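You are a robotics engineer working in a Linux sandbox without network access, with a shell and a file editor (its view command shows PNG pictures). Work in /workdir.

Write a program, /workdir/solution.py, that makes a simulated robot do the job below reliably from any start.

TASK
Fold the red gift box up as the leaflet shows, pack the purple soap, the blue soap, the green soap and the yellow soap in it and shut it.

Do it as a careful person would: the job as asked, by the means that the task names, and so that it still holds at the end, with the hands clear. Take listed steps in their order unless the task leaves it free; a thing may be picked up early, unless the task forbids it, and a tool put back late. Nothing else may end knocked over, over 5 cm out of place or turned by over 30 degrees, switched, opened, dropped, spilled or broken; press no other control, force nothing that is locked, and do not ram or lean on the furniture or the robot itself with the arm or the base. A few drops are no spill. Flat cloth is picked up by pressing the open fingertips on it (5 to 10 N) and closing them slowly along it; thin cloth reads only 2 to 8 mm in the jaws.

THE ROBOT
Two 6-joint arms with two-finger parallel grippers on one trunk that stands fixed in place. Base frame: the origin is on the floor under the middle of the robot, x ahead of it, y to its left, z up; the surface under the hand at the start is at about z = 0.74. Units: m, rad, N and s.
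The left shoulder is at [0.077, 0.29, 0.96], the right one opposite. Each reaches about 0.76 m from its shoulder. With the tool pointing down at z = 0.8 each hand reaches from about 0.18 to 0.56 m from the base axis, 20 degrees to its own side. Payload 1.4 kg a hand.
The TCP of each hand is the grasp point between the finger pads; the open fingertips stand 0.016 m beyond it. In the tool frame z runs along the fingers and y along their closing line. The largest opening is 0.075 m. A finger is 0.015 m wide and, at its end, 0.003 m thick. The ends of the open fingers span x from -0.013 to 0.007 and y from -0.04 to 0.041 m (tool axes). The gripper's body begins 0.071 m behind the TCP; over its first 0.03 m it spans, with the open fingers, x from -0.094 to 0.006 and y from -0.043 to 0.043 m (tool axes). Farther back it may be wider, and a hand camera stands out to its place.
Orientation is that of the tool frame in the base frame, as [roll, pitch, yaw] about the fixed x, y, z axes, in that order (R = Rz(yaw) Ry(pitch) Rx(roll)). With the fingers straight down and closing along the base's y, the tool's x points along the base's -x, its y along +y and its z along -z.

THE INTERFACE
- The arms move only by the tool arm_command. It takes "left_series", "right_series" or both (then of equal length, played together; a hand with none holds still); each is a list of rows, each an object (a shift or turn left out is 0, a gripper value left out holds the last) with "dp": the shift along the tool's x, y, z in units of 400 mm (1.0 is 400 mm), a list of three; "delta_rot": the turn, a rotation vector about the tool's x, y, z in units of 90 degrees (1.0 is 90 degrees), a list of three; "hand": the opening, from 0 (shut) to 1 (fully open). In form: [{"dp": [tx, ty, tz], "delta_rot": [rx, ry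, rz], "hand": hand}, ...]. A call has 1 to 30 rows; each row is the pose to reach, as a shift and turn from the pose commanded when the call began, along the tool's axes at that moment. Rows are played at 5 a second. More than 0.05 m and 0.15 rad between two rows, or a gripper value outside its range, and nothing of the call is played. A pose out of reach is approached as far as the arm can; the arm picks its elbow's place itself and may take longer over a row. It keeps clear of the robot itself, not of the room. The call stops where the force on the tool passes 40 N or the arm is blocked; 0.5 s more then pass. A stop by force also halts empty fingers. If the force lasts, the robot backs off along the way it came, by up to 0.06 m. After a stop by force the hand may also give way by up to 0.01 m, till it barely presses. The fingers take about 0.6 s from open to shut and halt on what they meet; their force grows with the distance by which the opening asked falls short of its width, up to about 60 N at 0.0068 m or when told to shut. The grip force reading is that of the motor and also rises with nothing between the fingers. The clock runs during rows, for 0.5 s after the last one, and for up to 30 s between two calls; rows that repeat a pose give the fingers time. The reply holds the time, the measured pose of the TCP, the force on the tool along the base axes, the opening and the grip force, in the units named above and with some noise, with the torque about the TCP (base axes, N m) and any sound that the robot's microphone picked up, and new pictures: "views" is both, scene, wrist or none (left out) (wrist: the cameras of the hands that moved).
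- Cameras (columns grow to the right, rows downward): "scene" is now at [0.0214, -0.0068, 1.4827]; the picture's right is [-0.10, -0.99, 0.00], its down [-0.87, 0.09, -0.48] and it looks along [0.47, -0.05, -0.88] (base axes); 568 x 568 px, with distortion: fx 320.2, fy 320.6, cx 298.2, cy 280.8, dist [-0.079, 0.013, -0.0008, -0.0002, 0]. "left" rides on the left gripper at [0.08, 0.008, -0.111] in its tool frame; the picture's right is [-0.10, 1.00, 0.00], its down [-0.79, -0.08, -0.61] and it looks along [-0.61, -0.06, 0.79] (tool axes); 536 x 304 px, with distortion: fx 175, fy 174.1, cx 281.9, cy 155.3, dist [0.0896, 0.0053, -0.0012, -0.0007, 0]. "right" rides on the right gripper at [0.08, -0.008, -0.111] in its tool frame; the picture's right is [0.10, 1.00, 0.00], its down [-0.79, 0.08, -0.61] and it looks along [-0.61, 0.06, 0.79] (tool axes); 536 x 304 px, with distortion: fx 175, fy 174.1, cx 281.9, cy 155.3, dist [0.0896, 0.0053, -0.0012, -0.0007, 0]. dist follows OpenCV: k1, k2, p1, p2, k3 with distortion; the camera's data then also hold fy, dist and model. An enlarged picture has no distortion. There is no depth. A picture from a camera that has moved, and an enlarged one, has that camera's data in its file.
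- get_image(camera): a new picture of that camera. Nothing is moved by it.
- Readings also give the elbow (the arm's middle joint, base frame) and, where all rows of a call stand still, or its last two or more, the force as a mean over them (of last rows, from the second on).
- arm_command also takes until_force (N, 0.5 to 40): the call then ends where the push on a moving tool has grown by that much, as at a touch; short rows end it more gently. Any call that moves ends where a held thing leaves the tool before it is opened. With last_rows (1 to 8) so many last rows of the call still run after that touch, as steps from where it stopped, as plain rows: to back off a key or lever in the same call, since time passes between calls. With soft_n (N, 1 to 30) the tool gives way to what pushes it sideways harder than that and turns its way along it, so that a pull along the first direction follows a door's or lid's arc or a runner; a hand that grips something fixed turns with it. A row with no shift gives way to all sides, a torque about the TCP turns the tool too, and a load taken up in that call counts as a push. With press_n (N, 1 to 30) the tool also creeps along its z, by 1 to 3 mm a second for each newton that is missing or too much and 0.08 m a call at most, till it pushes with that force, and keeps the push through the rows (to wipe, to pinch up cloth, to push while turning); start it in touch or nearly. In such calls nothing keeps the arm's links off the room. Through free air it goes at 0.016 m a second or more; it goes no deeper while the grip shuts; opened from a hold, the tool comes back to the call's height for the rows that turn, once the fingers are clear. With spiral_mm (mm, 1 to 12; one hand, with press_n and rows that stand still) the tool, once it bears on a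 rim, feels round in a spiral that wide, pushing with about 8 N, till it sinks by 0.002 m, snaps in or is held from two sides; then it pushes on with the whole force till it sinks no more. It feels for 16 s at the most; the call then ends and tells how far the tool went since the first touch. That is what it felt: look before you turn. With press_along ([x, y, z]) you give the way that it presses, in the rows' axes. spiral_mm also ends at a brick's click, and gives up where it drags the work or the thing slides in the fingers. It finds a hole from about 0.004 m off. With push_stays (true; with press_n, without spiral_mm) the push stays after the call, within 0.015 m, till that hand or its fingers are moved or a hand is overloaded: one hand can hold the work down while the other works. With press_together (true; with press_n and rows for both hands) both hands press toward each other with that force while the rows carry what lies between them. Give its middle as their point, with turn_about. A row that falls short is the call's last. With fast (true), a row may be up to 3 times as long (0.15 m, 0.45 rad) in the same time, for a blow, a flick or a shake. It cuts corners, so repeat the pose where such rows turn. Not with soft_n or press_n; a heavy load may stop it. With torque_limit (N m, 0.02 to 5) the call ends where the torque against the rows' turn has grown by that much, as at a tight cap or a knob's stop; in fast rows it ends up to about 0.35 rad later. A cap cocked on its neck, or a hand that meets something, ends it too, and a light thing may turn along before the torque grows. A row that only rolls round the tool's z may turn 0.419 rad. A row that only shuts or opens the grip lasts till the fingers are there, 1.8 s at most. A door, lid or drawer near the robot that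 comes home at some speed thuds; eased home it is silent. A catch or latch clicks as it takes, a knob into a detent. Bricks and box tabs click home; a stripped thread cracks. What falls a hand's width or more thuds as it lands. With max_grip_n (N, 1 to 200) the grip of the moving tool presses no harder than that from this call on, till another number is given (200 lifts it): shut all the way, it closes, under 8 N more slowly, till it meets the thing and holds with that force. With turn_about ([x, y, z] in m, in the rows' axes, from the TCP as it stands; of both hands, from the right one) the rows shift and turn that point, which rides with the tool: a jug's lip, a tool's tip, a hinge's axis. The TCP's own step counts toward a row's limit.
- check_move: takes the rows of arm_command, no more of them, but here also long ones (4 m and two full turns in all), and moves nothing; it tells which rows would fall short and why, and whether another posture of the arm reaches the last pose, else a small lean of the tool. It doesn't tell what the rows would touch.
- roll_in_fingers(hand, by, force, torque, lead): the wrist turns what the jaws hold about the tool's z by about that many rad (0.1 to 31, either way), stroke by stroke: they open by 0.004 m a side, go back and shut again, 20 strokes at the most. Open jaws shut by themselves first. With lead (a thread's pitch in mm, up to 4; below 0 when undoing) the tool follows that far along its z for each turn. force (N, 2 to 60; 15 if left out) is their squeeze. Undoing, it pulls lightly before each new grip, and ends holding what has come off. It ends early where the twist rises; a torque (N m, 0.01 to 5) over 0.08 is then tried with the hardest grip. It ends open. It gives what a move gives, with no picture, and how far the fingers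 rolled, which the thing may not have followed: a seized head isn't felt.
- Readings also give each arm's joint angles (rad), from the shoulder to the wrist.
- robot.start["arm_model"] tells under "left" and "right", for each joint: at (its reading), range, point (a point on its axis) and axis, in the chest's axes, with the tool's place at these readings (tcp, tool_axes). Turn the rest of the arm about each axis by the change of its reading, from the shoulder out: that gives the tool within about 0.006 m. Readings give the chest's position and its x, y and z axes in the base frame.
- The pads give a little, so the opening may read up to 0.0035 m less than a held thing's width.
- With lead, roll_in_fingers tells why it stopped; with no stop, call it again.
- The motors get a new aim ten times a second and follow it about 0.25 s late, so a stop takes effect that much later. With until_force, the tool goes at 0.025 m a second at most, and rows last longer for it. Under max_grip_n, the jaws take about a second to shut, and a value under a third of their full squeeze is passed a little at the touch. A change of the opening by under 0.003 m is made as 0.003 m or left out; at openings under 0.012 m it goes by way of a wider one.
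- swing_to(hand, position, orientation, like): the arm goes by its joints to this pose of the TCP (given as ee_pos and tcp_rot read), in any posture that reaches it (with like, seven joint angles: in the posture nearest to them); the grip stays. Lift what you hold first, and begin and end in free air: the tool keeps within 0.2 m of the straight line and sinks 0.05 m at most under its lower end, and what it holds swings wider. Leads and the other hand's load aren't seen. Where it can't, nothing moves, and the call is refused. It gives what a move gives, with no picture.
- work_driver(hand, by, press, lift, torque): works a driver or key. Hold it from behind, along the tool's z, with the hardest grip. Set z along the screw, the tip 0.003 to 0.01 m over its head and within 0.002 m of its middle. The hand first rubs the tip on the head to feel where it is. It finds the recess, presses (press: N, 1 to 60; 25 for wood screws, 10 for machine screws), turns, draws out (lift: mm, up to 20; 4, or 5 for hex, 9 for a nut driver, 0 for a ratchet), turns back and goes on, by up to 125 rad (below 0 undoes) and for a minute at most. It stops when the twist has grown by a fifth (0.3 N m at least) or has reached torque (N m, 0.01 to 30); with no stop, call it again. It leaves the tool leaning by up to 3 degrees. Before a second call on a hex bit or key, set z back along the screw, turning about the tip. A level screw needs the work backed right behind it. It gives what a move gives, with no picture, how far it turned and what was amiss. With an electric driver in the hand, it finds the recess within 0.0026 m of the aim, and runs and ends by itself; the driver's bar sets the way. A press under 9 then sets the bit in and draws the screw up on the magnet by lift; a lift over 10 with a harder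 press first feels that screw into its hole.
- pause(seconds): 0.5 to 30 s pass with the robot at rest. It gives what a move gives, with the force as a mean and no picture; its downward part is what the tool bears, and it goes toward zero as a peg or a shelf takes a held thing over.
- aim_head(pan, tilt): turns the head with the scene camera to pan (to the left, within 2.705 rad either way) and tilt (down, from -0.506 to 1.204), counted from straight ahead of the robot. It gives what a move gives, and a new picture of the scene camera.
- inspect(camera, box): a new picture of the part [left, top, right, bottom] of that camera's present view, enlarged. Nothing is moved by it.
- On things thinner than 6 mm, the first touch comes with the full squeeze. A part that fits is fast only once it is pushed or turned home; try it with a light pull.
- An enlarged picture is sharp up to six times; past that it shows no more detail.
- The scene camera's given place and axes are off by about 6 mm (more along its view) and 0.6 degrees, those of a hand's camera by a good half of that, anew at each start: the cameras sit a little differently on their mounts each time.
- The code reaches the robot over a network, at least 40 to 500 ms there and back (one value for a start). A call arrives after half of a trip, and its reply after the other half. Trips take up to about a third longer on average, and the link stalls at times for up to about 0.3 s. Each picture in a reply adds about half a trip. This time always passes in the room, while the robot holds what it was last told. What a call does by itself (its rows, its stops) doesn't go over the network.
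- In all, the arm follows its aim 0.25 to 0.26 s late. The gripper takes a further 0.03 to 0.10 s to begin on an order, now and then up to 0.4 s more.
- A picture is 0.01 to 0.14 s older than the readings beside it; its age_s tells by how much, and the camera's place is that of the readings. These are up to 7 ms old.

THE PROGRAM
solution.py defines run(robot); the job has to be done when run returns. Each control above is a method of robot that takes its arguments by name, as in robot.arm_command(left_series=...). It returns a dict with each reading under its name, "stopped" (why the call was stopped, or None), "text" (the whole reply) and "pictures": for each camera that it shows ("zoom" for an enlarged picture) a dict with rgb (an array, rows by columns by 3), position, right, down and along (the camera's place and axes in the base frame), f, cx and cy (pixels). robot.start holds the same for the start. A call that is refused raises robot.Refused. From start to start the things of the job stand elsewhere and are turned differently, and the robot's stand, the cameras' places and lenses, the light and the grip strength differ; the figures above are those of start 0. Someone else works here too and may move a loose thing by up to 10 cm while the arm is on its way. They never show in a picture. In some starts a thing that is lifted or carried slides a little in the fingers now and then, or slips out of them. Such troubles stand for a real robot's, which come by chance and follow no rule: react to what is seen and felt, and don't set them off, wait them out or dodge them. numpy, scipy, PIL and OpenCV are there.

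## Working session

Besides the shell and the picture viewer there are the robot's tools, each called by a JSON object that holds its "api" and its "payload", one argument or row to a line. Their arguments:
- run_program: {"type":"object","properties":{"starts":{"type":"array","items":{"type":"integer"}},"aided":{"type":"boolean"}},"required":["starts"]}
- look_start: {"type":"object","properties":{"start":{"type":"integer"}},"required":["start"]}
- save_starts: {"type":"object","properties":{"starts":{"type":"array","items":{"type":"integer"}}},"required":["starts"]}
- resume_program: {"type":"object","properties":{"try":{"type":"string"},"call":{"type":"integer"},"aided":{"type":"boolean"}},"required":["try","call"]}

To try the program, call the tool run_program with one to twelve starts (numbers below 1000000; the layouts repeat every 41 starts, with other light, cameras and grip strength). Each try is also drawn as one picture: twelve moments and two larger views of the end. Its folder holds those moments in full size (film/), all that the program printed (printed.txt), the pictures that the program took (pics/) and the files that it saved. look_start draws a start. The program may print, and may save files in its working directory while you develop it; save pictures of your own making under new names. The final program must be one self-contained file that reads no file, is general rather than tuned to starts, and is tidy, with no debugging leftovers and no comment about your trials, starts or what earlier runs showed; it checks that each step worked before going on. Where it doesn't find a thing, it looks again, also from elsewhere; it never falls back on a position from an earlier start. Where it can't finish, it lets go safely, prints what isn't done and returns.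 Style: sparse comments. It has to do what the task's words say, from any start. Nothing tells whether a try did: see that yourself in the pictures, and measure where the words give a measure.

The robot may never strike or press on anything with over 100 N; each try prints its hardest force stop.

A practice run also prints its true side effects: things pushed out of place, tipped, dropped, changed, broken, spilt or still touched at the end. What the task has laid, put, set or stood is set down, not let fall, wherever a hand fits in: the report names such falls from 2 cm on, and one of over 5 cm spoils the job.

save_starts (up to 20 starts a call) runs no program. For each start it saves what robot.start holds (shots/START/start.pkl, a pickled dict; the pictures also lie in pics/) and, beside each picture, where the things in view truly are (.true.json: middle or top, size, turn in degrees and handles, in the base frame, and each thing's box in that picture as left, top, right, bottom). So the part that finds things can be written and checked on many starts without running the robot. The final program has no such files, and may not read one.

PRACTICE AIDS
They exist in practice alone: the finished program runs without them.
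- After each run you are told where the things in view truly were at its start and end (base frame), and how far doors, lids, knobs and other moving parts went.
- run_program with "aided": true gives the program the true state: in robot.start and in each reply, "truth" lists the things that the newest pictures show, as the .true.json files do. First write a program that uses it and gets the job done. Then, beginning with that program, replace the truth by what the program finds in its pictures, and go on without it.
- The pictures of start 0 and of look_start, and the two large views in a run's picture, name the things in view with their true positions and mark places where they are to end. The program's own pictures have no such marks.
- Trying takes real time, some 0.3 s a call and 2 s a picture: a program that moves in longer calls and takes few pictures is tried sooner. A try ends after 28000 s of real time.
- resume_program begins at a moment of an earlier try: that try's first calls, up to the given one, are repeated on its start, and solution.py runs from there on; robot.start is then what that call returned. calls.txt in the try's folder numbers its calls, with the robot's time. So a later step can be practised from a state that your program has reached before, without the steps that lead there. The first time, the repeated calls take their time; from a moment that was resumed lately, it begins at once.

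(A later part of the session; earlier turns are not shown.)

```bash
cd /workdir; cat src/e_*.py src/f_*.py
```

```text
def camera_pose(picture):
    R = Rotation.from_matrix(np.c_[picture["right"], picture["down"], picture["along"]]).as_matrix()
    return pose(picture["position"], R)


def white_of(picture):
    """The colour in which a camera shows the walls and the floor, which are grey."""
    pixels = picture["rgb"][::4, ::4].reshape(-1, 3) + 4.0
    pixels = pixels[(pixels.sum(1) > np.percentile(pixels.sum(1), 50)) & (pixels.max(1) < 254)]
    tint = np.log(pixels / pixels[:, 1:2])
    tint = tint[np.abs(tint - np.median(tint, 0)).max(1) < 0.08]
    return np.exp(np.median(tint, 0)) if len(tint) else np.ones(3)


def fill(canvas, polygons, value):
    cv2.fillPoly(canvas, np.int32(np.clip(polygons, -9000, 9000) * 16 + 0.5), value, shift=4)


def fill_hull(canvas, pixels, value):
    fill(canvas, cv2.convexHull(np.float32(pixels))[None, :, 0], value)


def block_points(T, half, count=2):
    return apply(T, every(*[np.linspace(-1, 1, count)] * 3).T * half)


class View:
    """A picture with the pose that its camera is believed to have, and what the robot leaves free of it."""

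    def __init__(self, picture, T, white, balls=()):
        self.T = T
        self.f = np.array([picture["f"], picture.get("fy", picture["f"])])
        self.centre = np.array([picture["cx"], picture["cy"]])
        self.dist = np.zeros(5) if picture.get("dist") is None else np.array(picture["dist"], float)
        self.rgb = np.float32((cv2.GaussianBlur(np.float32(picture["rgb"]), (0, 0), 0.6) + 3) / white)
        self.size = np.array(self.rgb.shape[1::-1])
        self.free = self.canvas() + 1
        around = np.arange(12)[:, None] * np.pi / 6
        for *middle, radius in balls:
            ray, radius = middle - T[:3, 3], radius + 0.004
            if ray @ T[:3, 2] > 0.01 and ray @ ray > 1.5 * radius ** 2:
                x, y, _ = frame(ray, T[:3, 0]).T * radius / np.sqrt(1 - radius ** 2 / (ray @ ray))
                fill_hull(self.free, self.project(middle + x * np.cos(around) + y * np.sin(around)), 0)
        self.cover(PLATE, *MOUNTS)

    def canvas(self):
        return np.zeros(self.size[::-1], np.uint8)

    def cover(self, *blocks):
        for block in blocks:
            P = block_points(*block, 9)
            P = P[(P - self.T[:3, 3]) @ self.T[:3, 2] > 0.02]
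            if len(P):
                fill_hull(self.free, self.project(P), 0)
        return self

    def project(self, P, T=None):
        T = self.T if T is None else T
        local = (np.asarray(P, float) - T[:3, 3]) @ T[:3, :3]
        x, y = np.moveaxis(local[..., :2] / np.maximum(local[..., 2:], 0.004), -1, 0)
        k1, k2, p1, p2, k3 = self.dist
        r2 = np.minimum(x * x + y * y, 4)
        s = 1 + r2 * (k1 + r2 * (k2 + r2 * k3))
        return np.stack([x * s + 2 * p1 * x * y + p2 * (r2 + 2 * x * x),
                         y * s + p1 * (r2 + 2 * y * y) + 2 * p2 * x * y], -1) * self.f + self.centre

    def on_plane(self, pixels, z):
        xy = (np.asarray(pixels, float).reshape(-1, 1, 2) - self.centre) / self.f
        xy = cv2.undistortPoints(xy, np.eye(3), self.dist)[:, 0]
        rays = np.c_[xy, np.ones(len(xy))] @ self.T[:3, :3].T
        return self.T[:3, 3] + rays * ((z - self.T[2, 3]) / np.minimum(rays[:, 2:], -1e-3))

    def at(self, image, P):
        """What an image of this view holds at a grid of points; 0 where they aren't seen."""
        return cv2.remap(np.float32(image * self.free), np.float32(self.project(P)), None, cv2.INTER_LINEAR)

    @cached_property
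    def tints(self):
        return np.log(self.rgb[..., :2] / self.rgb[..., 1:])

    @cached_property
    def red(self):
        warm, yellow = np.moveaxis(self.tints, -1, 0)
        return np.clip((0.76 - np.exp(-warm)) / 0.26, 0, 1) * (yellow > -0.45)
def rim_pieces(step=0.012):
    """Short pieces of the panels' outlines: the panel, both ends in its axes, and whether the card is cut there."""
    pieces = []
    for i, name in enumerate(PANELS):
        creases = [JOINT[other] for other in CREASES if PANELS[other][0] == name] + [np.eye(4)] * (name != "base")
        for a, b in zip(OUTLINE[name], np.roll(OUTLINE[name], -1, 0)):
            cut = all(np.abs(apply(inv(J), [a, b])[:, 0]).max() > 1e-4 for J in creases)
            P = np.linspace(a, b, int(np.linalg.norm(b - a) / step) + 2)
            pieces += [(i, ends, cut) for ends in zip(P, P[1:])]
    return (np.array(v) for v in zip(*pieces))


RIM_PANEL, RIM_ENDS, RIM_CUT = rim_pieces()
RIM_FACES = RIM_ENDS[:, [0, 1, 1, 0]] + HALF_CARD * np.outer([1, 1, -1, -1], UP)
RIM_OUT = np.cross(unit(RIM_ENDS[:, 1] - RIM_ENDS[:, 0]), UP)
SLOTS = MM * np.array([[(s * x, y, 1.5) for x, y in ((32, -81.5), (68, -81.5), (68, -77.5), (32, -77.5))] for s in (1, -1)])
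MIDDLES, HALVES = (np.array(v) for v in zip(*[(T[:3, 3], half) for T, half in EXTENT.values()]))


def rim_faces(F):
    return RIM_FACES @ np.swapaxes(F[RIM_PANEL, :3, :3], 1, 2) + F[RIM_PANEL, None, :3, 3]


def rim_of(box):
    return rim_faces(np.array(list(box.frames.values()))).mean(1)


def drawn(view, box, T=None):
    """Where a camera should see red: on the card's faces, but not on its cut edges."""
    T = view.T if T is None else T
    F, eye = np.array(list(box.frames.values())), T[:3, 3]
    faces = np.r_[rim_faces(F), apply(box.T, SLOTS)]
    pixels, canvas = view.project(faces, T), view.canvas()
    eyes = ((eye - F[:, :3, 3])[:, None] @ F[:, :3, :3])[:, 0]
    facing = dot(eyes[RIM_PANEL] - RIM_ENDS[:, 0], RIM_OUT) > 0
    for i, above in enumerate(eyes[:, 2] > 0):
        fill(canvas, pixels[None, :-2][:, RIM_PANEL == i, 0 if above else 3], 255)
    fill(canvas, pixels[:-2][facing & ~RIM_CUT], 255)
    bare = np.r_[facing & RIM_CUT, True, True]
    spots = (faces[bare].mean(1) - F[:, None, :3, 3]) @ F[:, :3, :3]
    rays = eyes[:, None] - spots
    share = -spots[..., 2:] / (rays[..., 2:] + 1e-9)
    covers = (share[..., 0] > 1e-4) & (np.abs(spots + share * rays - MIDDLES[:, None]) < HALVES[:, None]).all(-1)
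    fill(canvas, pixels[bare][~covers.any(0)], 70)
    return canvas


def coarse(image, scale):
    small = cv2.resize(image, None, fx=1 / scale, fy=1 / scale, interpolation=cv2.INTER_AREA)
    return cv2.GaussianBlur(np.float32(small), (5, 5), 0.8).ravel()


class Match:
    """Compares drawings with what some views show."""

    def __init__(self, views, shown):
        self.views = views
        self.shown = [np.uint8(255 * image * view.free) for view, image in zip(views, shown)]

    def look(self, drawings, scale):
        return np.concatenate([coarse(image * view.free, scale) for view, image in zip(self.views, drawings)]) / 255

    def costs(self, candidates, scale):
        shown = self.look(self.shown, scale)
        return np.array([((self.look(drawings, scale) - shown) ** 2).sum() * scale ** 2 for drawings in candidates])

    def fit(self, draw, spread, step, scales, x=None):
        """The numbers for which the drawings match best. A step is what moves them by about a pixel."""
        x = np.zeros(len(spread)) if x is None else x
        for scale in scales:
            shown, drawings = self.look(self.shown, scale), draw(x)
            J = [self.look(draw(x + d), scale) - self.look(draw(x - d), scale) for d in np.diag(step) * scale / 2]
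            fatter = self.look([cv2.morphologyEx(d, cv2.MORPH_GRADIENT, np.ones((3, 3))) for d in drawings], scale)
            J = np.r_[J * (spread / step / scale)[:, None], fatter[None] / 3]
            solve = np.linalg.solve(J @ J.T + np.eye(len(J)) / scale, np.c_[J, np.eye(len(J)) / scale])
            for _ in range(2):
                x = x - (solve @ np.r_[self.look(drawings, scale) - shown, x / spread, 0])[:-1] * spread
                drawings = draw(x)
        return x

    def misfit(self, drawings):
        """The share of the drawings' outlines along which the views show something else."""
        wrong = length = 0
        for view, shown, image in zip(self.views, self.shown, drawings):
            inside = np.uint8(image > 127)
            line = cv2.morphologyEx(inside, cv2.MORPH_GRADIENT, np.ones((2, 2))) * cv2.erode(view.free, np.ones((7, 7))) > 0
            unlike = cv2.morphologyEx(inside ^ np.uint8(shown > 127), cv2.MORPH_OPEN, np.ones((3, 3)))
            wrong, length = wrong + cv2.dilate(unlike, np.ones((5, 5)))[line].sum(), length + line.sum()
        return (wrong + 30) / (length + 30)


def red_in(*views):
    return Match(views, [view.red for view in views])


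def slid(T, x):
    return nudged(T, np.r_[x[:2], 0, 0, 0, x[2]])


def fit_box(match, box, loose, scales):
    """Refines the base's pose and the angles, each as freely as loose says."""
    def changed(x):
        return box.but({name: box.angles[name] + turn for name, turn in zip(loose, x[3:])}, slid(box.T, x))

    spread = np.r_[0.03, 0.03, 0.2, list(loose.values())]
    step = np.r_[MM, MM, 0.005, [{"back": 0.4, "lid": 0.5, "front": 0.8}.get(name, 1.5) for name in loose]]
    return changed(match.fit(lambda x: [drawn(view, changed(x)) for view in match.views], spread, step, scales))


def fit_camera(view, box, loose=1.0):
    """The camera's true pose, found from the box in its picture."""
    middle = view.T[:3, 3] + 0.17 * view.T[:3, 2]

    def moved(x):
        return shifted(nudged(view.T, x), (turn(x[3:]) - np.eye(3)) @ (view.T[:3, 3] - middle))

    match = red_in(view)
    x = match.fit(lambda x: [drawn(view, box, moved(x))], loose * np.repeat([0.015, 0.06], 3), np.repeat([MM, 0.008], 3),
                  (16, 16, 8, 8, 4, 2, 1, 1))
    return moved(x), match.misfit([drawn(view, box, moved(x))])


GRID = 0.005
PLAN = np.stack(np.meshgrid(np.arange(-0.3, 1.1, GRID), np.arange(-1, 1, GRID), [TABLE], indexing="ij"), -1)[:, :, 0]


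def search_box(view, box, turns):
    """Where on the table the box, turned by one of these angles, covers most red."""
    shown, best = view.at(2 * view.red - 1, PLAN), (-np.inf, None)
    patch = np.stack(np.meshgrid(*[np.arange(-72, 73) * GRID] * 2, [-HALF_CARD], indexing="ij"), -1)[:, :, 0] + box.T[:3, 3]
    for angle in turns:
        turned = box.but(T=slid(box.T, [0, 0, angle]))
        shadow = np.zeros(patch.shape[:2], np.uint8)
        for block in turned.blocks():
            fill_hull(shadow, (view.on_plane(view.project(block_points(*block)), TABLE) - patch[0, 0])[:, 1::-1] / GRID, 1)
        score = cv2.filter2D(shown, -1, np.float32(shadow), borderType=cv2.BORDER_CONSTANT)
        if score.max() > best[0]:
            best = (score.max(), pose(PLAN.reshape(-1, 3)[np.argmax(score)] + HALF_CARD * UP, turned.T[:3, :3]))
    return box.but(T=best[1])


def search_angles(match, box, names):
    """The few likeliest sets of angles for these panels."""
    step = (3, 6, 11)[len(names) - 1]
    grid = every(*[np.arange(-51 * ("ear" in name), 120 if len(names) == 1 else 100, step) for name in names]).T
    boxes = [box] + [box.but(zip(names, angles)) for angles in grid]
    costs = match.costs(([drawn(view, X) for view in match.views] for X in boxes), 4)
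    costs[1:] += 0.3 * np.abs(grid - [box.angles[name] for name in names]).sum(1)
    return [boxes[k] for k in np.argsort(costs)[:len(names)]]
```

```bash
cd /workdir; cat src/g_*.py src/j_*.py src/m_*.py
```

```text
class Rig:
    """Moves the hands to true poses and keeps them clear of the room."""

    def __init__(self, robot):
        self.robot, self.reply = robot, robot.start
        self.arm = {hand: Arm(hand, robot.start) for hand in SIDE}
        self.asked = {hand: self.arm[hand].read(robot.start) for hand in SIDE}
        self.opening = {hand: robot.start[hand + "_opening"] for hand in SIDE}
        self.trim = {hand: np.zeros(3) for hand in SIDE}
        self.room, self.box, self.clicks = Room(), None, 0
        self.eye = camera_pose(robot.start["pictures"]["scene"])
        self.rng = np.random.default_rng(0)

    def call(self, name, **arguments):
        reply = getattr(self.robot, name)(**arguments)
        if "left_ee_pos" in reply:
            self.reply = reply
        self.clicks += str(reply.get("heard", "")).count("click")
        return reply

    def where(self, hand):
        """A load bends the joints further than their readings show."""
        arm = self.arm[hand]
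        read = arm.read(self.reply)
        bent = joints(hand, self.asked[hand]) - joints(hand, read)
        return arm.at(arm.solve(arm.true(read)) - UNSEEN_GIVE * bent)

    def aim(self, hand):
        return shifted(self.arm[hand].true(self.asked[hand]), -self.trim[hand])

    def posture(self, hand):
        return self.arm[hand].solve(self.where(hand))

    def width(self, hand):
        return self.reply[hand + "_opening"]

    def body(self, hand):
        return spheres(hand, self.posture(hand), self.width(hand))

    def balls(self):
        return np.concatenate([np.c_[self.body(hand), RADII] for hand in SIDE])

    def loaded(self, hand, T, force, torque=(0, 0, 0)):
        """The pose to ask for so that the soft arm, standing at T, exerts this force and torque."""
        q = self.arm[hand].solve(T)
        return self.arm[hand].at(q + give(hand, q, np.concatenate(np.broadcast_arrays(force, torque), -1)))

    def force_for(self, hand, T, shift):
        """The change of force that moves the fingertips so far."""
        return np.linalg.solve((self.loaded(hand, T, 0.1 * np.eye(3)) - self.loaded(hand, T, 0 * UP))[:, :3, 3], 0.1 * shift)

    def rows(self, hand, steps):
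        start, out = self.asked[hand] @ inv(TIP), []
        for T, opening in steps:
            step = inv(start) @ T @ inv(TIP)
            out.append({"dp": (step[:3, 3] / 0.4).tolist(), "delta_rot": (rotvec(step) / (np.pi / 2)).tolist(),
                        "hand": float(np.clip(opening / JAWS, 0, 1))})
        return out

    def play(self, paths, **options):
        """Plays lists of poses, or of (pose, opening), for one hand or both. Tells whether all went through."""
        steps = {hand: [(self.asked[hand], self.opening[hand])] for hand in paths}
        for row in zip(*paths.values()):
            goals = {hand: item if isinstance(item, tuple) else (item, steps[hand][-1][1])
                     for hand, item in zip(paths, row)}
            ways = {hand: gap(steps[hand][-1][0], self.arm[hand].order(shifted(T, self.trim[hand])))
                    for hand, (T, _) in goals.items()}
            n = int(max(max(np.linalg.norm(d[:3]) / 0.046, np.linalg.norm(d[3:]) / 0.145) for d in ways.values())) + 1
            for hand, d in ways.items():
                steps[hand] += [(nudged(steps[hand][-1][0], d * (i + 1) / n), goals[hand][1]) for i in range(n)]
        first, tries = 1, 0
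        while first < max(map(len, steps.values())):
            part = {hand: steps[hand][first:first + 30] for hand in paths}
            leads = {hand: between(self.asked[hand], part[hand][0][0], 0.047, 0.147) for hand in paths}
            extra = max(map(len, leads.values())) - 1
            for hand in paths:
                lead = [leads[hand][min(i, len(leads[hand]) - 1)] for i in range(extra)]
                part[hand] = ([(T, part[hand][0][1]) for T in lead] + part[hand])[:30]
            reply = self.call("arm_command", **{h + "_series": self.rows(h, part[h]) for h in paths}, **options)
            cut = reply["stopped"] or "out of reach" in reply["text"] or "now the measured" in reply["text"]
            for hand in paths:
                self.asked[hand], self.opening[hand] = part[hand][-1]
                if cut:
                    self.asked[hand] = self.arm[hand].read(reply)
            slip = re.search(r"row (\d+) [^\n]*held thing left", reply["text"])
            if slip and tries < 4:
                first, tries = first + max(0, int(slip[1]) - 1 - extra), tries + 1
            elif cut:
                return False
            else:
                first += 30 - extra
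        return True

    def move(self, hand, T, opening=None, step=0.04, rest=0, **options):
        opening = self.opening[hand] if opening is None else opening
        path = between(self.aim(hand), T, step, min(step * 5, 0.14)) + [T] * rest
        return self.play({hand: [(T, opening) for T in path]}, **options)

    def merit(self, hand, poses, opening, box=None, alone=False, without=(), touching=False):
        """Millimetres of room to spare for each pose."""
        q = self.arm[hand].solve(poses)
        merit = leeway(self.arm[hand].asked(q))
        able = merit > 0
        if not able.any():
            return merit
        others = [] if alone else [self.body(OTHER[hand])]
        spare = self.room.clearance(spheres(hand, q[able], opening), box or self.box, others, without, touching)
        merit[able] = np.minimum(merit[able], spare / MM)
        return merit

    def travel(self, hand, T, opening=None):
        """Goes to T by a clear way, and notes how far the arm sags there."""
        opening = self.opening[hand] if opening is None else opening
        arm, other = self.arm[hand], self.body(OTHER[hand])
        widest = max(opening, self.width(hand))
        start, goal = arm.solve(self.aim(hand)), arm.solve(T)

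        def spare(q):
            P = spheres(hand, q, widest)
            ahead = dot(P[:, N_HAND + 2] - P[:, -1], unit(P[:, -1] - [0.06, 0.3 * SIDE[hand], 0.96]))
            return np.minimum(self.room.clearance(P, self.box, [other]), ahead - 0.06)

        for margin in (0.02, 0.008, 0.0):
            way = find_way(start, goal, spare, margin, self.rng)
            if way:
                break
        else:
            raise Failed(f"there is no clear way for the {hand} hand")
        path = []
        for a, b in zip(way, way[1:]):
            poses = arm.at(np.linspace(a, b, 80))
            last = poses[0]
            for this, following in zip(poses, poses[1:]):
                d = gap(last, following)
                if np.linalg.norm(d[:3]) > 0.045 or np.linalg.norm(d[3:]) > 0.14:
                    path.append(this)
                    last = this
            path.append(poses[-1])
        self.trim[hand] *= UP
        arrived = self.play({hand: [(pose, opening) for pose in path]})
        if arrived:
            self.trim[hand] = np.clip(self.trim[hand] + (T - self.where(hand))[:3, 3], -0.012, 0.012) * UP
        return arrived

    def stand_aside(self, *hands):
        """Takes the hands where they hide least of the work from the head's camera."""
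        sights = np.concatenate([self.box.corners()] + [np.tile(T[:3, 3], (5, 1)) for T in self.room.soaps.values()])
        for hand in hands or sorted(SIDE, key=lambda hand: -self.where(hand)[2, 3]):
            way, reach, z = every(np.arange(-10, 100, 15) * DEG, (0.16, 0.22, 0.28), (0.95, 1.02, 1.09))
            out = np.c_[np.cos(way), SIDE[hand] * np.sin(way), 0 * way]
            poses = pose([0.06, 0.3 * SIDE[hand], 0] + out * reach[:, None] + UP * z[:, None], frame(-UP, -out))
            q = self.arm[hand].solve(poses)
            hides = [hidden(self.eye[:3, 3], sights, np.c_[P, RADII + 0.03], False).mean() for P in spheres(hand, q, JAWS)]
            value = np.minimum(self.merit(hand, poses, JAWS), 30) - 100 * np.array(hides) - 9 * (np.abs(way) < 0.3)
            best = np.argmax(value - 4 * np.abs(q - self.posture(hand)).max(1))
            if np.abs(q[best] - self.posture(hand)).max() > 0.1:
                self.travel(hand, poses[best])

    def back_off(self, *hands):
        """Lets go and lifts the hands straight up from wherever they have got to."""
        for hand in hands:
            T = self.where(hand)
            opening = min(JAWS, self.width(hand) + 0.012) if self.width(hand) > 0.002 else 0
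            self.play({hand: [(T, opening)] * 3 + [shifted(backed(T, d), 2 * d * UP) for d in (0.005, 0.012, 0.02)]},
                      max_grip_n=200)
def picture_of(rig, camera):
    return rig.call("get_image", camera=camera)["pictures"][camera]


def hand_view(rig, hand):
    arm = rig.arm[hand]
    return View(picture_of(rig, hand), arm.camera(arm.read(rig.reply)), rig.white[hand])


def viewpoints(rig, hand, count):
    """Postures as unlike each other as can be from which the hand's camera sees much of the blank."""
    arm, view = rig.arm[hand], View(rig.robot.start["pictures"][hand], None)
    spots = apply(rig.box.T, MM * rig.rng.uniform([-110, -200, 55], [130, 200, 150], (2500, 3)))
    poses = pose(spots, leaning(rig.rng, len(spots), 50))
    poses, rim = poses[rig.merit(hand, poses, JAWS) > 20], rim_of(rig.box)
    pixels = np.array([view.project(rim, T @ arm.mount) for T in poses])
    share = (view.inside(pixels) & ~((pixels[..., 1] > 130) & (np.abs(pixels[..., 0] - 280) < 140))).mean(1)
    poses = poses[share > min(0.4, 0.7 * share.max())]
    Q = arm.solve(poses)
    chosen = [np.argmin(np.abs(Q - rig.posture(hand)).max(1))]
    while len(chosen) < count:
        chosen.append(np.argmax(np.linalg.norm((Q[:, None] - Q[chosen]) * [2, 2, 1, 1, 1, 0.6], axis=-1).min(1)))
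    tour = chosen[:1]
    while len(tour) < len(set(chosen)):
        tour.append(min(set(chosen) - set(tour), key=lambda k: np.abs(Q[k] - Q[tour[-1]]).max()))
    return poses[tour]


def calibrate(rig):
    for hand, arm in rig.arm.items():
        for T in viewpoints(rig, hand, 8):
            rig.travel(hand, T, JAWS)
            seen, _, matched, expected = fit_camera(hand_view(rig, hand), rig.box, rig.balls(), 1 if len(arm.views) < 2 else 0.4)
            if matched > max(50, 0.7 * expected):
                arm.learn(arm.read(rig.reply), seen)
        rig.stand_aside(hand)


ENOUGH = {"side": 80, "front ear": 68, "front": 22, "back ear": 89, "wing": 88, "flap": 52}
MAKERS = {name: make for make, names in STAGES for name in names}


def folded(rig, name, tries):
    angles = rig.box.angles
    if name == "inner":
        return rig.clicks >= 2 and angles["rim"] + angles["inner"] > 160
    if name == "back":
        return angles["back"] > 22
    if name == "lid":
        return angles["back"] > 80 and angles["back"] + angles["lid"] > 173
    return angles[name] >= ENOUGH[name.rstrip("+-")] - 3 * tries


def get_ready(rig, name, jobs, places, tries=0):
    """Moves the box if the job can't be done well where it is. Returns the job and the way to do it."""
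    for attempt in range(4):
        job = MAKERS[name](rig.box.but(T=HOME), name, np.random.default_rng(tries))
        job.work.liking += rig.rng.normal(0, min(tries, 2), len(job.work.liking))
        soaps = rig.room.soap_blocks([n for n, T in rig.room.soaps.items() if in_tray(rig.box, T)])
        score, *way = best_way(rig, job, rig.box.place, soaps, True)
        if score >= GOOD - 4 * attempt and way[0]:
            return job, way

        def allowed(place):
            return way_for_box(rig.room, rig.box, place, soaps)[1] > 0.003

        place = places[name]
        if attempt or not allowed(place) or best_way(rig, job, place, soaps, True)[0] < GOOD - 2:
            later = list(jobs)[list(jobs).index(name) + 1:]
            place = find_place(rig, [job] + [jobs[n] for n in later], rig.box, soaps, allowed)
        if place is not None:
            move_box(rig, place)
    raise Failed(f"there is no way to fold the {name}")


def fold(rig, names, jobs, places):
    tries = dict.fromkeys(names, 0)
    for name in names:
        while not folded(rig, name, tries[name]):
            if tries[name] == 5:
                raise Failed(f"the {name} does not stay folded")
            job, way = get_ready(rig, name, jobs, places, tries[name])
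            tries[name] += 1
            perform(rig, job, *way)
            rig.stand_aside()
            see_box(rig, job.moving)


def do_the_job(rig):
    survey(rig)
    calibrate(rig)
    jobs = nominal_jobs()
    places, passed = plan_places(rig, jobs)
    clear_the_table(rig, passed, places["lid"][:3, 3])
    fold(rig, list(places)[:-1], jobs, places)
    get_ready(rig, "lid", jobs, places)
    pack(rig)
    fold(rig, ["lid"], jobs, places)


def run(robot):
    rig = Rig(robot)
    try:
        do_the_job(rig)
        print("The box is folded, packed and shut.")
    except (Failed, robot.Refused) as trouble:
        print(f"Not done: {trouble}.")
        rig.back_off(*SIDE)
```

```bash
cd /workdir; cat src/h_*.py
```

```text
# Strokes are laid out for a box at HOME, each for many ways of holding the hand at once.
LEVEL, EVERY_WAY = EX + EY, EX + EY + UP


class Path:
    def __init__(self, liking, line=0):
        self.liking, self.line = liking, line + 0 * liking
        self.poses, self.loads, self.openings, self.boxes = [], [], [], []
        self.marks, self.steered, self.grips = {}, {}, {}

    def add(self, T, opening, box, force=(0, 0, 0), at=None, mark=None, times=1, steer=None, grip=None):
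        """A pose, with the force that the hand is to exert there at the given point.
        Along the axes given by steer, the force is then adjusted till the hand is there."""
        tip = T[:, :3, 3]
        force = force + 0 * tip
        if grip:
            self.grips[len(self.poses)] = grip
        self.poses += [T] * times
        self.loads += [np.c_[force, np.cross((tip if at is None else at) - tip, force)]] * times
        self.openings += [opening] * times
        self.boxes += [box] * times
        if mark:
            self.marks[len(self.poses)] = mark
        if steer is not None:
            self.steered[len(self.poses)] = steer

    def stack(self):
        self.poses, self.loads = np.stack(self.poses, 1), np.stack(self.loads, 1)
        self.openings = np.array(self.openings)
        return self

    def finish(self, moving, most, rng, allowed=True):
        """Drops the ways in which the hand would run into the table or the box."""
        self.stack()
        self.spare = np.where(allowed, 99.0, -1.0) + 0 * self.liking
        for i in spaced(len(self.boxes), 12):
            left = self.spare > 0
            P = hand_spheres(self.poses[left, i], self.openings[i])
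            spare = off_things(P, [TOP] + self.boxes[i].blocks(moving), True) / MM
            self.spare[left] = np.minimum(self.spare[left], spare * 3)
        keep = rng.permutation(np.flatnonzero(self.spare > 0))[:most]
        for name in ("poses", "loads", "spare", "liking", "line"):
            setattr(self, name, getattr(self, name)[keep])
        self.keys = key_steps(self.poses[:20], self.loads[:20]) if len(keep) else []
        return self


def spaced(n, most):
    return np.unique(np.linspace(0, n - 1, most).round().astype(int))


def key_steps(poses, loads):
    """The few steps that differ most from each other."""
    look = np.concatenate([poses[..., :3, 3], poses[..., :3, 2] * 0.2, poses[..., :3, 0] * 0.1, loads[..., :3] * 0.003], -1)
    unlike = np.linalg.norm(look[:, :, None] - look[:, None], axis=-1).mean(0)
    keys = list(np.unravel_index(np.argmax(unlike), unlike.shape))
    while len(keys) < 6 and unlike[keys].min(0).max() > 0.025:
        keys.append(np.argmax(unlike[keys].min(0)))
    return keys


class Job:
    """What one hand does to some panels while the other holds the box, and how they should stand after it."""

    def __init__(self, work, helper, moving, after):
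        self.work, self.helper, self.moving, self.after = work, helper, moving, after
        self.keys = np.union1d(work.keys, helper.keys).astype(int)
        self.corners = np.concatenate([work.boxes[i].corners() for i in spaced(len(work.boxes), 8)])


def leaning(rng, count, most):
    way, yaw = rng.uniform(0, 2 * np.pi, (2, count))
    lean = most * DEG * np.sqrt(rng.uniform(0, 1, count))
    return frame(np.c_[np.sin(lean) * np.cos(way), np.sin(lean) * np.sin(way), -np.cos(lean)],
                 np.c_[np.cos(yaw), np.sin(yaw), 0 * yaw])


def lean_of(R):
    return np.arccos(np.clip(-R[..., 2, 2], -1, 1)) / DEG


def astride(out, lean, tilt, flip):
    """A hand whose jaws close across a crease: its axes, the way to its outer finger, the way down its pads
    and the offset from the lowest corner of the fingertips to their middle."""
    lean = (lean + 0 * tilt)[:, None] * DEG
    down, across = -(UP * np.cos(lean) + out * np.sin(lean)), out * np.cos(lean) - UP * np.sin(lean)
    R = frame(down, flip[:, None] * np.cross(UP, out)) @ turn(tilt[:, None] * DEG * EY)
    return R, across, down, -down * 0.007 * np.abs(np.sin(tilt * DEG))[:, None]


def finger_edges():
    up = np.arange(0, 67, 3.0)
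    thick = np.interp(up, [0, 15, 30, 48, 66], [3, 6, 12, 20, 27])
    straight, slanted = 7 + up / 33, -7 - np.interp(up, [0, 15, 30, 66], [0, 14, 29, 62])
    return MM * np.concatenate([np.c_[x, y * thick, -up] for x, y in ((straight, 0), (straight, 1), (slanted, 0), (slanted, 0.8))])


ONE_FINGER = finger_edges()
SHUT_FINGERS = np.r_[ONE_FINGER, ONE_FINGER * [1, -1, 1]]


def against(box, name, T, points):
    """Brings the hand along the panel's normal until it touches the outer face. Returns poses and contacts."""
    F, (middle, half) = box.frames[name], EXTENT[name]
    local = inv(F) @ T
    P = points @ np.swapaxes(local[:, :3, :3], 1, 2) + local[:, None, :3, 3]
    height = np.where((np.abs(P[..., :2] - middle[:2, 3]) < half[:2]).all(-1), P[..., 2], P[..., 2] - 0.03)
    contact = P[np.arange(len(P)), np.argmax(height, 1)]
    depth = contact[:, 2:] + HALF_CARD
    return shifted(T, -depth * F[:3, 2]), apply(F, contact - depth * UP)


def pin(work, low, high, press, rng, across=EX):
    """Shut fingertips that hold the card on the table against the other hand's push."""
    R = leaning(rng, 1600, 55)
    spot = np.c_[rng.uniform(low, high, (len(R), 2)) * MM, np.full(len(R), TABLE + 2 * HALF_CARD)]
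    T = pose(spot + UP * (np.abs(R[:, 2, :2]) @ [0.007, 0.003])[:, None], R)
    path = Path(-lean_of(R) / 20, spot @ across)
    pushes = work.loads[:, :, :3].mean(0) * LEVEL
    felt = next((row for row, mark in work.marks.items() if mark == "table"), min(work.steered))
    for i, (box, push) in enumerate(zip(work.boxes, pushes)):
        early = min(i, 1.7 * (len(pushes) - 1 - i))
        height, force = np.interp(early, [0, 1, 2, 3], [0.04, 0.012, 0.003, 0]), np.interp(early, [2, 3, 5], [0, 5, press])
        force = min(force, np.interp(i, [felt - 1, felt + 2], [6, press]))
        path.add(shifted(T, height * UP), 0, box, -force * UP - push * max(0, 1 - 6 / (np.linalg.norm(push) + 1e-6)))
    return path.finish((), 450, rng)


TILTS = (-40, -30, -20, -10, 0, 10, 20, 30, 40)


def seat(path, T, opening, box, out, at, squeeze, feels):
    """Brings the outer fingertip down beside a panel, feels for the table, and slides it against the edge."""
    outside = shifted(T, 0.007 * out)
    path.add(shifted(outside, 0.04 * UP + 0.008 * out), opening, box, times=1 if path.poses else 3)
    path.add(shifted(outside, 0.012 * UP + 0.002 * out), opening, box)
    path.add(shifted(outside, 0.005 * UP), opening, box, steer=EVERY_WAY)
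    for force in feels:
        path.add(outside, opening, box, -force * UP, at, "table", 2)
    for down, inward in ((5, 0.5), (4, 1), (3, 1.1)):
        path.add(T, opening, box, -down * UP * bool(feels) - inward * squeeze * out, at)


def prise(path, box, name, edge_on_panel, out, tilt, flip):
    """A flat panel is too stiff for friction alone. So the inner fingertip bears on the card beside it,
    the jaws squeeze its edge, and the hand rolls it up."""
    edge = apply(box.but({name: 0}).frames[name], edge_on_panel)
    span = edge_on_panel[0, 0] + 0.018
    heel = edge - span * out + 2 * HALF_CARD * UP

    def held(outer, lean, opening):
        R, across, _, rise = astride(out, lean, tilt, flip)
        return pose(outer - across * opening / 2 + rise, R)

    def row(T, opening, X, on_heel, on_edge, **more):
        down = on_heel + on_edge
        path.add(T, opening, X, -down * UP - 8 * out, heel + (edge - heel) * on_edge / down, **more)

    seat(path, held(edge, 7, span), span, box, out, edge, 8, (4, 13))
    row(held(edge, 4.8, span), span, box, 3, 4)
    row(held(edge, 2.6, span), span, box, 7, 4, mark="press")
    row(held(edge, 2.6, span), span, box, 17, 3, mark="press")
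    row(held(edge, 2.6, span), span - 0.012, box, 17, 3, mark="press", times=10, grip=13)
    for angle in (0.5, 3, 7, 12, 17, 22, 27):
        X = box.but({name: angle})
        outer = apply(X.frames[name], edge_on_panel)
        line = (outer - heel)[0]
        T = held(outer, -np.arctan2(line[2], line @ out) / DEG, np.linalg.norm(line))
        row(T, span - 0.012, X, 19, -min(6, angle / 2.5), mark="press" if angle == 12 else None)
    T = held(outer + 0.006 * out, -8, span + 0.006)
    path.add(T, span + 0.008, X, times=2, grip=200)
    path.add(shifted(T, 0.015 * UP + 0.004 * out), span + 0.008, box)


def lever(box, names, length, passes, moment, leans, alongs, rng, finish):
    """The outer pad, pressed against a panel's free edge, lifts it by friction and folds it over."""
    name, out = names[-1], np.cross(box.frames[names[0]][:3, 1], UP)
    flip, which, tilt, along = every((1, -1), range(len(leans)), TILTS, alongs)
    first, last = np.array(leans, float)[which.astype(int)].T
    edge_on_panel = MM * np.c_[length + 0 * along, along, -1.5 + 0 * along]
    line = apply(box.frames[name], edge_on_panel) @ np.cross(UP, out)
    path = Path(-np.abs(first - 12) / 6 - np.abs(tilt) / 14 - np.abs(along - np.mean(alongs)) / 40, line)
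    if len(names) == 1 and box.angles[name] < 5:
        prise(path, box, name, edge_on_panel, out, tilt, flip)
    for angles in passes:
        start, top, final = sum(angles[0]), max(sum(angles[-1]), 100), angles is passes[-1]
        squeeze, steps = np.interp(start, [0, 7, 40], [9, 7, 2]), []
        for state in angles:
            X, angle = box.but(zip(names, state)), sum(state)
            F = X.frames[name]
            R, across, down, rise = astride(out, first + (last - first) * max(0, angle - 60) / (top - 60), tilt, flip)
            opening = np.interp(angle, [30, 80], [0.05, 0.03])
            edge = apply(F, edge_on_panel)
            if not steps:
                below = min(0.014, edge[0, 2] - TABLE)
            depth = np.interp(angle - start, [25, 60], [below, 0.012]) if final else below
            on_edge = (across @ F[:3, 0] > 0)[:, None]
            tip = edge + depth * np.where(on_edge, down, -F[:3, 0])
            at = np.where(on_edge, edge, tip)
            push = moment(angle) / ((at - F[:3, 3]) @ F[:3, :1]) * min(1, (angle - start) / (14 + 0.5 * start))
            force = push * F[:3, 2] - np.interp(angle - start, [20, 60], [squeeze, 1 if final else squeeze]) * F[:3, 0]
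            steps.append((pose(tip - across * opening / 2 + rise, R), opening, X, force, at))
        T, opening, X, _, at = steps[0]
        seat(path, T, opening, X, out, at, squeeze, (4, 13) if start < 3 else (5,) if below < 0.014 else ())
        for down in (2, 0.6):
            path.add(T, opening, X, -down * UP - 1.1 * squeeze * out, at)
        check = start < 30
        for state, step in zip(angles[1:], steps[1:]):
            if check and sum(state) >= start + 21:
                path.add(*step, "held", steer=UP)
                check = False
            elif final and sum(state) > start + 30:
                path.add(*step, "deepest" if state is angles[-1] else None, steer=EVERY_WAY)
            else:
                path.add(*step)
        for T, opening, X, _, _ in steps[::-1][:finish if final else 2]:
            path.add(T, opening, X)
    path.add(shifted(T, 0.025 * UP + 0.008 * out), opening, X)
    path.add(shifted(T, 0.045 * UP + 0.012 * out), opening, X, times=3)
    return path.finish(names, 250, rng)


def rising(start, goal):
    start = start if start >= 5 else 7
    early = [start + a for a in (0, 2, 5, 9, 15, 21, 28, 35) if start + a < goal and (start < 30 or a % 15 == 0)]
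    return [(a,) for a in early + [a for a in (55, 70, 85, 100, 114, 127, 138, 148, 162) if early[-1] + 5 < a < goal - 5] + [goal]]


LEANS = (15, 0), (8, 0), (8, -10)


def fold_side(box, name, rng):
    def moment(angle):
        return np.interp(angle, [25, 60, 130, 138, 146, 155], [0.26, 0.13, 0.2, 0.36, 0.55, 0.62])

    work = lever(box, [name], 48.2, [rising(box.angles[name], 157)], moment, LEANS, (-35, 0, 35), rng, 7)
    return Job(work, pin(work, (-40, -55), (40, 55), 19, rng, box.frames[name][:3, 1]), [name], {name: 86})


def fold_wing(box, name, rng):
    def moment(angle):
        return np.interp(angle, [25, 60, 160, 172], [0.22, 0.12, 0.2, 0.35])

    alongs = np.sign(FLAT[name][1, 1]) * np.array([-8, 14, 36])
    work = lever(box, [name], 40, [rising(box.angles[name], 172)], moment, LEANS, alongs, rng, 7)
    return Job(work, pin(work, (-45, 190), (45, 275), 19, rng, box.frames[name][:3, 1]), [name], {name: 96})


def fold_flap(box, name, rng):
    def moment(angle):
        return np.interp(angle, [25, 60], [0.22, 0.12])

    work = lever(box, [name], 38.8, [rising(box.angles[name], 122)], moment, LEANS, (-30, 0, 30), rng, 4)
    return Job(work, pin(work, (-50, 145), (50, 240), 19, rng, -EX), [name], {name: 68})


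def raise_front(box, name, rng):
    names = ["front", "rim", "inner"]
    way = np.array([(0, 0, 0), (1, 1, 1), (2, 2, 2), (4, 4, 4), (8, 8, 7), (12, 13, 10), (18, 20, 12), (27, 26, 12),
                    (40, 32, 11), (55, 36, 10), (70, 38, 10), (82, 38, 10)], float)
    now = np.array([box.angles[n] for n in names])
    fade = np.linspace(1, 0, len(way))[:, None]
    passes = [way[:6], way + fade * 2] if now.sum() < 5 else [way + fade * now]
    work = lever(box, names, 44.6, passes, lambda angle: 0.12, ((15, 0), (8, 0), (8, -15)), (-18, 0, 18), rng, 4)
    return Job(work, pin(work, (-42, -10), (42, 70), 19, rng), names, {"front": 40, "rim": 15, "inner": 2})


def roll_front(box, name, rng):
    """The inner finger rolls the wall's top over the ears; then both fingers take the double wall."""
    names = ["front", "rim", "inner"]
    flip, lean, tilt, along = every((1, -1), (-8, 0, 10), TILTS, (-25, 0, 25))
    path = Path(-np.abs(lean) / 8 - np.abs(tilt) / 12 - np.abs(along) / 25)
    front, rim, inner = (box.angles[n] for n in names)
    way = [(front, rim, inner, 60, 0), ((front + 88) / 2, rim + 4, inner + 2, 60, 1), (89, max(rim + 8, 25), 7, 60, 2),
           (90, max(rim + 8, 50), 12, 60, 4), (90, 72, 14, 60, 5), (90, 88, 16, 54, 6), (90, 90, 32, 45, 6),
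           (90, 90, 48, 35, 6), (90, 90, 62, 26, 0), (90, 90, 76, 17, 0)]
    for *state, opening, push in way:
        X, opening = box.but(zip(names, state)), opening * MM
        F = X.frames["inner"]
        R, across, _, rise = astride(-EY, lean * np.interp(sum(state[1:]), [90, 160], [1, 0]), tilt, flip)
        T = pose(apply(F, MM * np.c_[34 + 0 * along, along, 0 * along]) + across * opening / 2 + rise, R)
        inward = np.c_[np.ones(len(R)), -np.sign(dot(R[..., 1], across)), np.ones(len(R))]
        T, at = against(X, "inner", T, (ONE_FINGER + EY * opening / 2) * inward[:, None])
        if not path.poses:
            path.add(shifted(T, 0.04 * UP - 0.02 * EY), opening, X, times=3)
            path.add(shifted(T, -0.015 * EY), opening, X, times=2, steer=EVERY_WAY)
        path.add(T, opening, X, push * F[:3, 2], at, "rolled" if opening < 0.02 else None)
    X = box.but(zip(names, (90, 90, 90)))
    T = pose(X.point(0, -83.2, 21) + along[:, None] * MM * F[:3, 1] + rise, R)
    path.add(T, 0, X, times=7, grip=9)
    for depth, press in ((0.002, 4), (0.005, 8), (0.008, 10), (0.009, 10)):
        path.add(shifted(T, -depth * UP), 0, X, -press * UP, mark="latch" if depth > 0.008 else None)
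    for height in (-0.005, -0.005, -0.005, 0.02, 0.05, 0.05, 0.05):
        path.add(shifted(T, height * UP), 0.03, X, grip=200 if height == 0.02 else None)
    work = path.finish(names + ["front ear+", "front ear-"], 250, rng)
    helper = pin(work, (-65, 10), (65, 70), 20, rng, 0 * EX)
    return Job(work, helper, names, {"front": 89.4, "rim": 85, "inner": 94, "front ear+": 90, "front ear-": 90,
                                     "side+": 89, "side-": 89})


def fold_ear(box, name, rng):
    """Shut fingers sweep an ear round. Until the sides are locked they must touch it low down."""
    front = name.startswith("front")
    goal, height = (145, -0.01) if front else (176, 0.004)
    first = leaning(rng, 12000 if front else 900, 50)
    swing = rng.normal(0, [0.2, 0.2, 0.7], (len(first), 3)) * (rng.uniform(size=(len(first), 1)) < 0.7)
    path, low = Path(-np.linalg.norm(swing, axis=1)), True
    start = box.angles[name]
    steps = []
    for share in np.linspace(0, 1, 15):
        angle = start + (goal - start) * share
        X = box.but({name: angle})
        F = X.frames[name]
        R = turn(swing * (share - 0.5)) @ first
        T, at = against(X, name, pose(apply(F, [0.044, height * np.sign(F[2, 1]), 0]), R), SHUT_FINGERS)
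        push = np.interp(angle, [130, 175], [1.6, 3]) * min(1, (angle - start) / 20)
        steps.append((T, 0, X, push * F[:3, 2], at))
        low = low & ((at - F[:3, 3]) @ F[:3, 0] > 0.028) & ((at[:, 2] < TABLE + 0.03) | (not front) | (angle > 50))
    path.liking -= lean_of(first) / 25 + (at[:, 2] - TABLE) * (70 if front else 0)
    outside = shifted(steps[0][0], -0.009 * box.frames[name][:3, 2])
    for up in (0.05, 0.03, 0.012, 0.004, 0):
        path.add(shifted(outside, up * UP), 0, box, steer=None if up else EVERY_WAY)
    for i, step in enumerate(steps):
        path.add(*step, "deepest" if step is steps[-1] else None, steer=LEVEL if i > 6 and i % 2 == 0 else None)
    for (T, _, X, _, _), up in zip(steps[-2::-1], (0, 0, 0, 0.005, 0.02, 0.05)):
        path.add(shifted(T, up * UP), 0, X, times=3 if up == 0.05 else 1)
    work = path.finish([name], 250, rng, low)
    return Job(work, pin(work, (-65, -60), (65, 60), 12, rng, 0 * EX), [name], {name: 77 if front else 96})


def raise_back(box, name, rng):
    """The outer pad lifts the lid by its flap and swings it up, and the back wall with it."""
    names = ["back", "lid", "flap"]
    flip, first, tilt, along = every((1, -1), (32, 24), TILTS, (-30, 0, 30))
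    path = Path((first - 32) / 4 - np.abs(tilt) / 14 - np.abs(along) / 30, -along * MM)
    back, lid = box.angles["back"], box.angles["lid"]
    start, steps = back + lid, []
    for gain in [g for g in (0, 4, 10, 18, 27, 36, 46, 57, 68, 79, 90, 100, 110, 118) if g == 0 or start + g <= 118]:
        X = box.but({"back": back + 0.57 * gain, "lid": lid + 0.43 * gain})
        F, angle = X.frames["lid"], start + gain
        R, across, down, rise = astride(EY, first + np.interp(angle, [60, 110], [0, -6]), tilt, flip)
        edge = apply(F, MM * np.c_[164.5 + 0 * along, along, -1.5 + 0 * along])
        depth = max(np.interp(angle, [30, 68], [0, 0.025]), min(0.02, 0.2 * np.sin(start * DEG)))
        on_edge = (across @ F[:3, 0] > 0)[:, None]
        tip = edge + depth * np.where(on_edge, down, -F[:3, 0])
        force = 1.4 * min(1, gain / 14) * F[:3, 2] - np.interp(angle, [30, 60], [5, 0]) * F[:3, 0]
        steps.append((pose(tip - across * 0.036 + rise, R), 0.072, X, force, np.where(on_edge, edge, tip)))
        if gain == 0:
            slide = down
    T, opening, X, force, at = steps[0]
    for up in (0.06, 0.03, 0.012, 0.008, 0.005):
        path.add(shifted(T, 0.008 * EY - up * slide), opening, X, steer=EVERY_WAY if up == 0.005 else None)
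    feel = 5 * UP * (start < 5)
    path.add(shifted(T, 0.007 * EY), opening, X, -feel, at, "table" if feel.any() else None, 2)
    for share in (0.5, 1.1):
        path.add(T, opening, X, share * force - feel, at)
    for step in steps[1:]:
        path.add(*step)
    for T, opening, X, _, _ in [s for s in steps[::-1] if s[2].angles["back"] + s[2].angles["lid"] > 52]:
        path.add(T, opening, X)
    path.add(shifted(T, 0.025 * EY + 0.02 * UP), opening, X)
    path.add(shifted(T, 0.035 * EY + 0.06 * UP), opening, X, times=2)
    work = path.finish(names, 250, rng)
    return Job(work, pin(work, (-50, -55), (50, 40), 14, rng, -EX), names, {"back": 32, "lid": 28})


def shut_lid(box, name, rng):
    """One hand stands the back wall up and bears down on the lid with a finger on each.
    The other backs the front wall and then guides the flap in behind it."""
    names = ["back", "lid", "flap"]
    flip, first, tilt, along = every((1, -1), (56, 48), TILTS, (-20, 0, 20))
    work = Path((first - 56) / 4 - np.abs(tilt) / 14 - np.abs(along) / 15)
    back, lid = min(box.angles["back"], 60), min(box.angles["lid"], 50)
    side = MM * np.c_[0 * along, along, 0 * along]

    def fork(back, lid, at, lean, opening, push, hold=0, mark=None, away=0):
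        X = box.but({"back": back, "lid": lid})
        F = X.frames["lid"]
        R, across, down, rise = astride(EY, lean, tilt, flip)
        upper = apply(F, side + [at * MM, 0, -0.003])
        T = pose(upper + across * (opening / 2 + 3) * MM + rise + away, R)
        force = push * (F[:3, 2] + 0.3 * F[:3, 0] * (80 < back and at < 62))
        work.add(T, opening * MM, X, force, upper, mark)
        work.loads[-1] = work.loads[-1] + np.c_[-hold * EY + 0 * upper, np.cross(across * opening * MM / 2, -hold * EY)]

    def wrapped(lid, moment, hold, **more):
        below, tips = 0.024, 0.075
        at = np.sqrt(tips ** 2 - (below * np.cos((90 - lid) * DEG)) ** 2) - below * np.sin((90 - lid) * DEG) - 0.003
        lean = np.arcsin((below + 0.003 + at * np.sin((90 - lid) * DEG)) / tips) / DEG
        fork(90, lid, at / MM, lean, 72, moment / at, hold, **more)

    for away in (0.07 * EY + 0.025 * UP, 0.04 * EY + 0.01 * UP, 0.012 * EY):
        fork(back, lid, 10, first, 0, 0, away=away)
    for share, at, opening in ((0, 10, 0), (0.2, 10, 0), (0.4, 12, 15), (0.6, 15, 35), (0.8, 19, 55), (1, 24, 72)):
        fork(back + (90 - back) * share, lid + (max(lid + 4, 42) - lid) * share, at, first + (48 - first) * share,
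             opening, 4.5 * share ** 0.5)
    for lid, at in ((49, 36), (53, 48), (56, 58)):
        fork(90, lid, at, 48, 72, 2.6)
    wrapped(61, 0.15, 1)
    wrapped(66, 0.18, 1.5, mark="ajar")
    backing = len(work.poses)
    for hold in (0, 0, 0, 0, 0, 1, 2, 2):
        wrapped(67, 0.18, hold)
    for lid, moment in ((72, 0.2), (78, 0.25), (84, 0.3), (88, 0.35)):
        wrapped(lid, moment, 2)
    for moment in (0.35, 0.35, 0.45, 0.55, 0.55):
        wrapped(90, moment, 1)
    for away in (0, 0.01 * EY + 0.01 * UP, 0.02 * EY + 0.05 * UP):
        wrapped(90, 0, 0, away=away)

    horn = leaning(rng, 6000, 48)
    P = SHUT_FINGERS @ np.swapaxes(horn, 1, 2)
    P -= P[..., 2].min(1)[:, None, None] * UP
    lead = [np.where(np.abs(P[..., 2] - z) < 0.004, P[..., 1], -1).max(1) for z in (0.003, 0.02, 0.038)]
    upright = np.all([(-0.2 < slope) & (slope < 0.02) for slope in np.diff(lead, axis=0) / 0.0175], 0)
    horn, lead = horn[upright], lead[0][upright]
    stop = turn([25 * DEG, 0, 0]) @ horn
    helper = Path(-np.abs(np.arcsin(horn[:, 0, 2])) * 4)

    def guide(R, y, z, push=0):
        P = SHUT_FINGERS[SHUT_FINGERS[:, 2] == 0] @ np.swapaxes(R, 1, 2)
        tip = box.point(0, y, z) - np.c_[np.zeros(len(R)), P[..., 1].max(1), P[..., 2].min(1)]
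        helper.add(pose(tip, R), 0, work.boxes[len(helper.poses)], push * EY)

    for y, z in ((-115, 50), (-100, 34), (-90, 32)):
        guide(stop, y, z)
    while len(helper.poses) < backing:
        guide(stop, -88.5, 32, -0.8 * work.loads[len(helper.poses)][0, 1])
    guide(stop, -105, 36)
    guide(stop, -120, 54)
    for y, push in ((-122, 0), (-108, 0), (-95, 0), (-84, 1)) + ((-74, 1.5),) * 6:
        guide(horn, y, 53, push)
    for y, z in ((-88, 55), (-108, 60)):
        guide(horn, y, z)
    while len(helper.poses) < len(work.poses):
        guide(horn, -120, 70)
    return Job(work.finish(names, 250, rng), helper.finish(["flap", "lid"], 350, rng), names,
               {"back": 87.5, "lid": 94, "flap": 86})


STAGES = [(fold_side, ("side+", "side-")), (fold_ear, ("front ear+", "front ear-")), (raise_front, ("front",)),
          (roll_front, ("inner",)), (fold_ear, ("back ear+", "back ear-")), (fold_wing, ("wing+", "wing-")),
          (fold_flap, ("flap",)), (raise_back, ("back",)), (shut_lid, ("lid",))]
```

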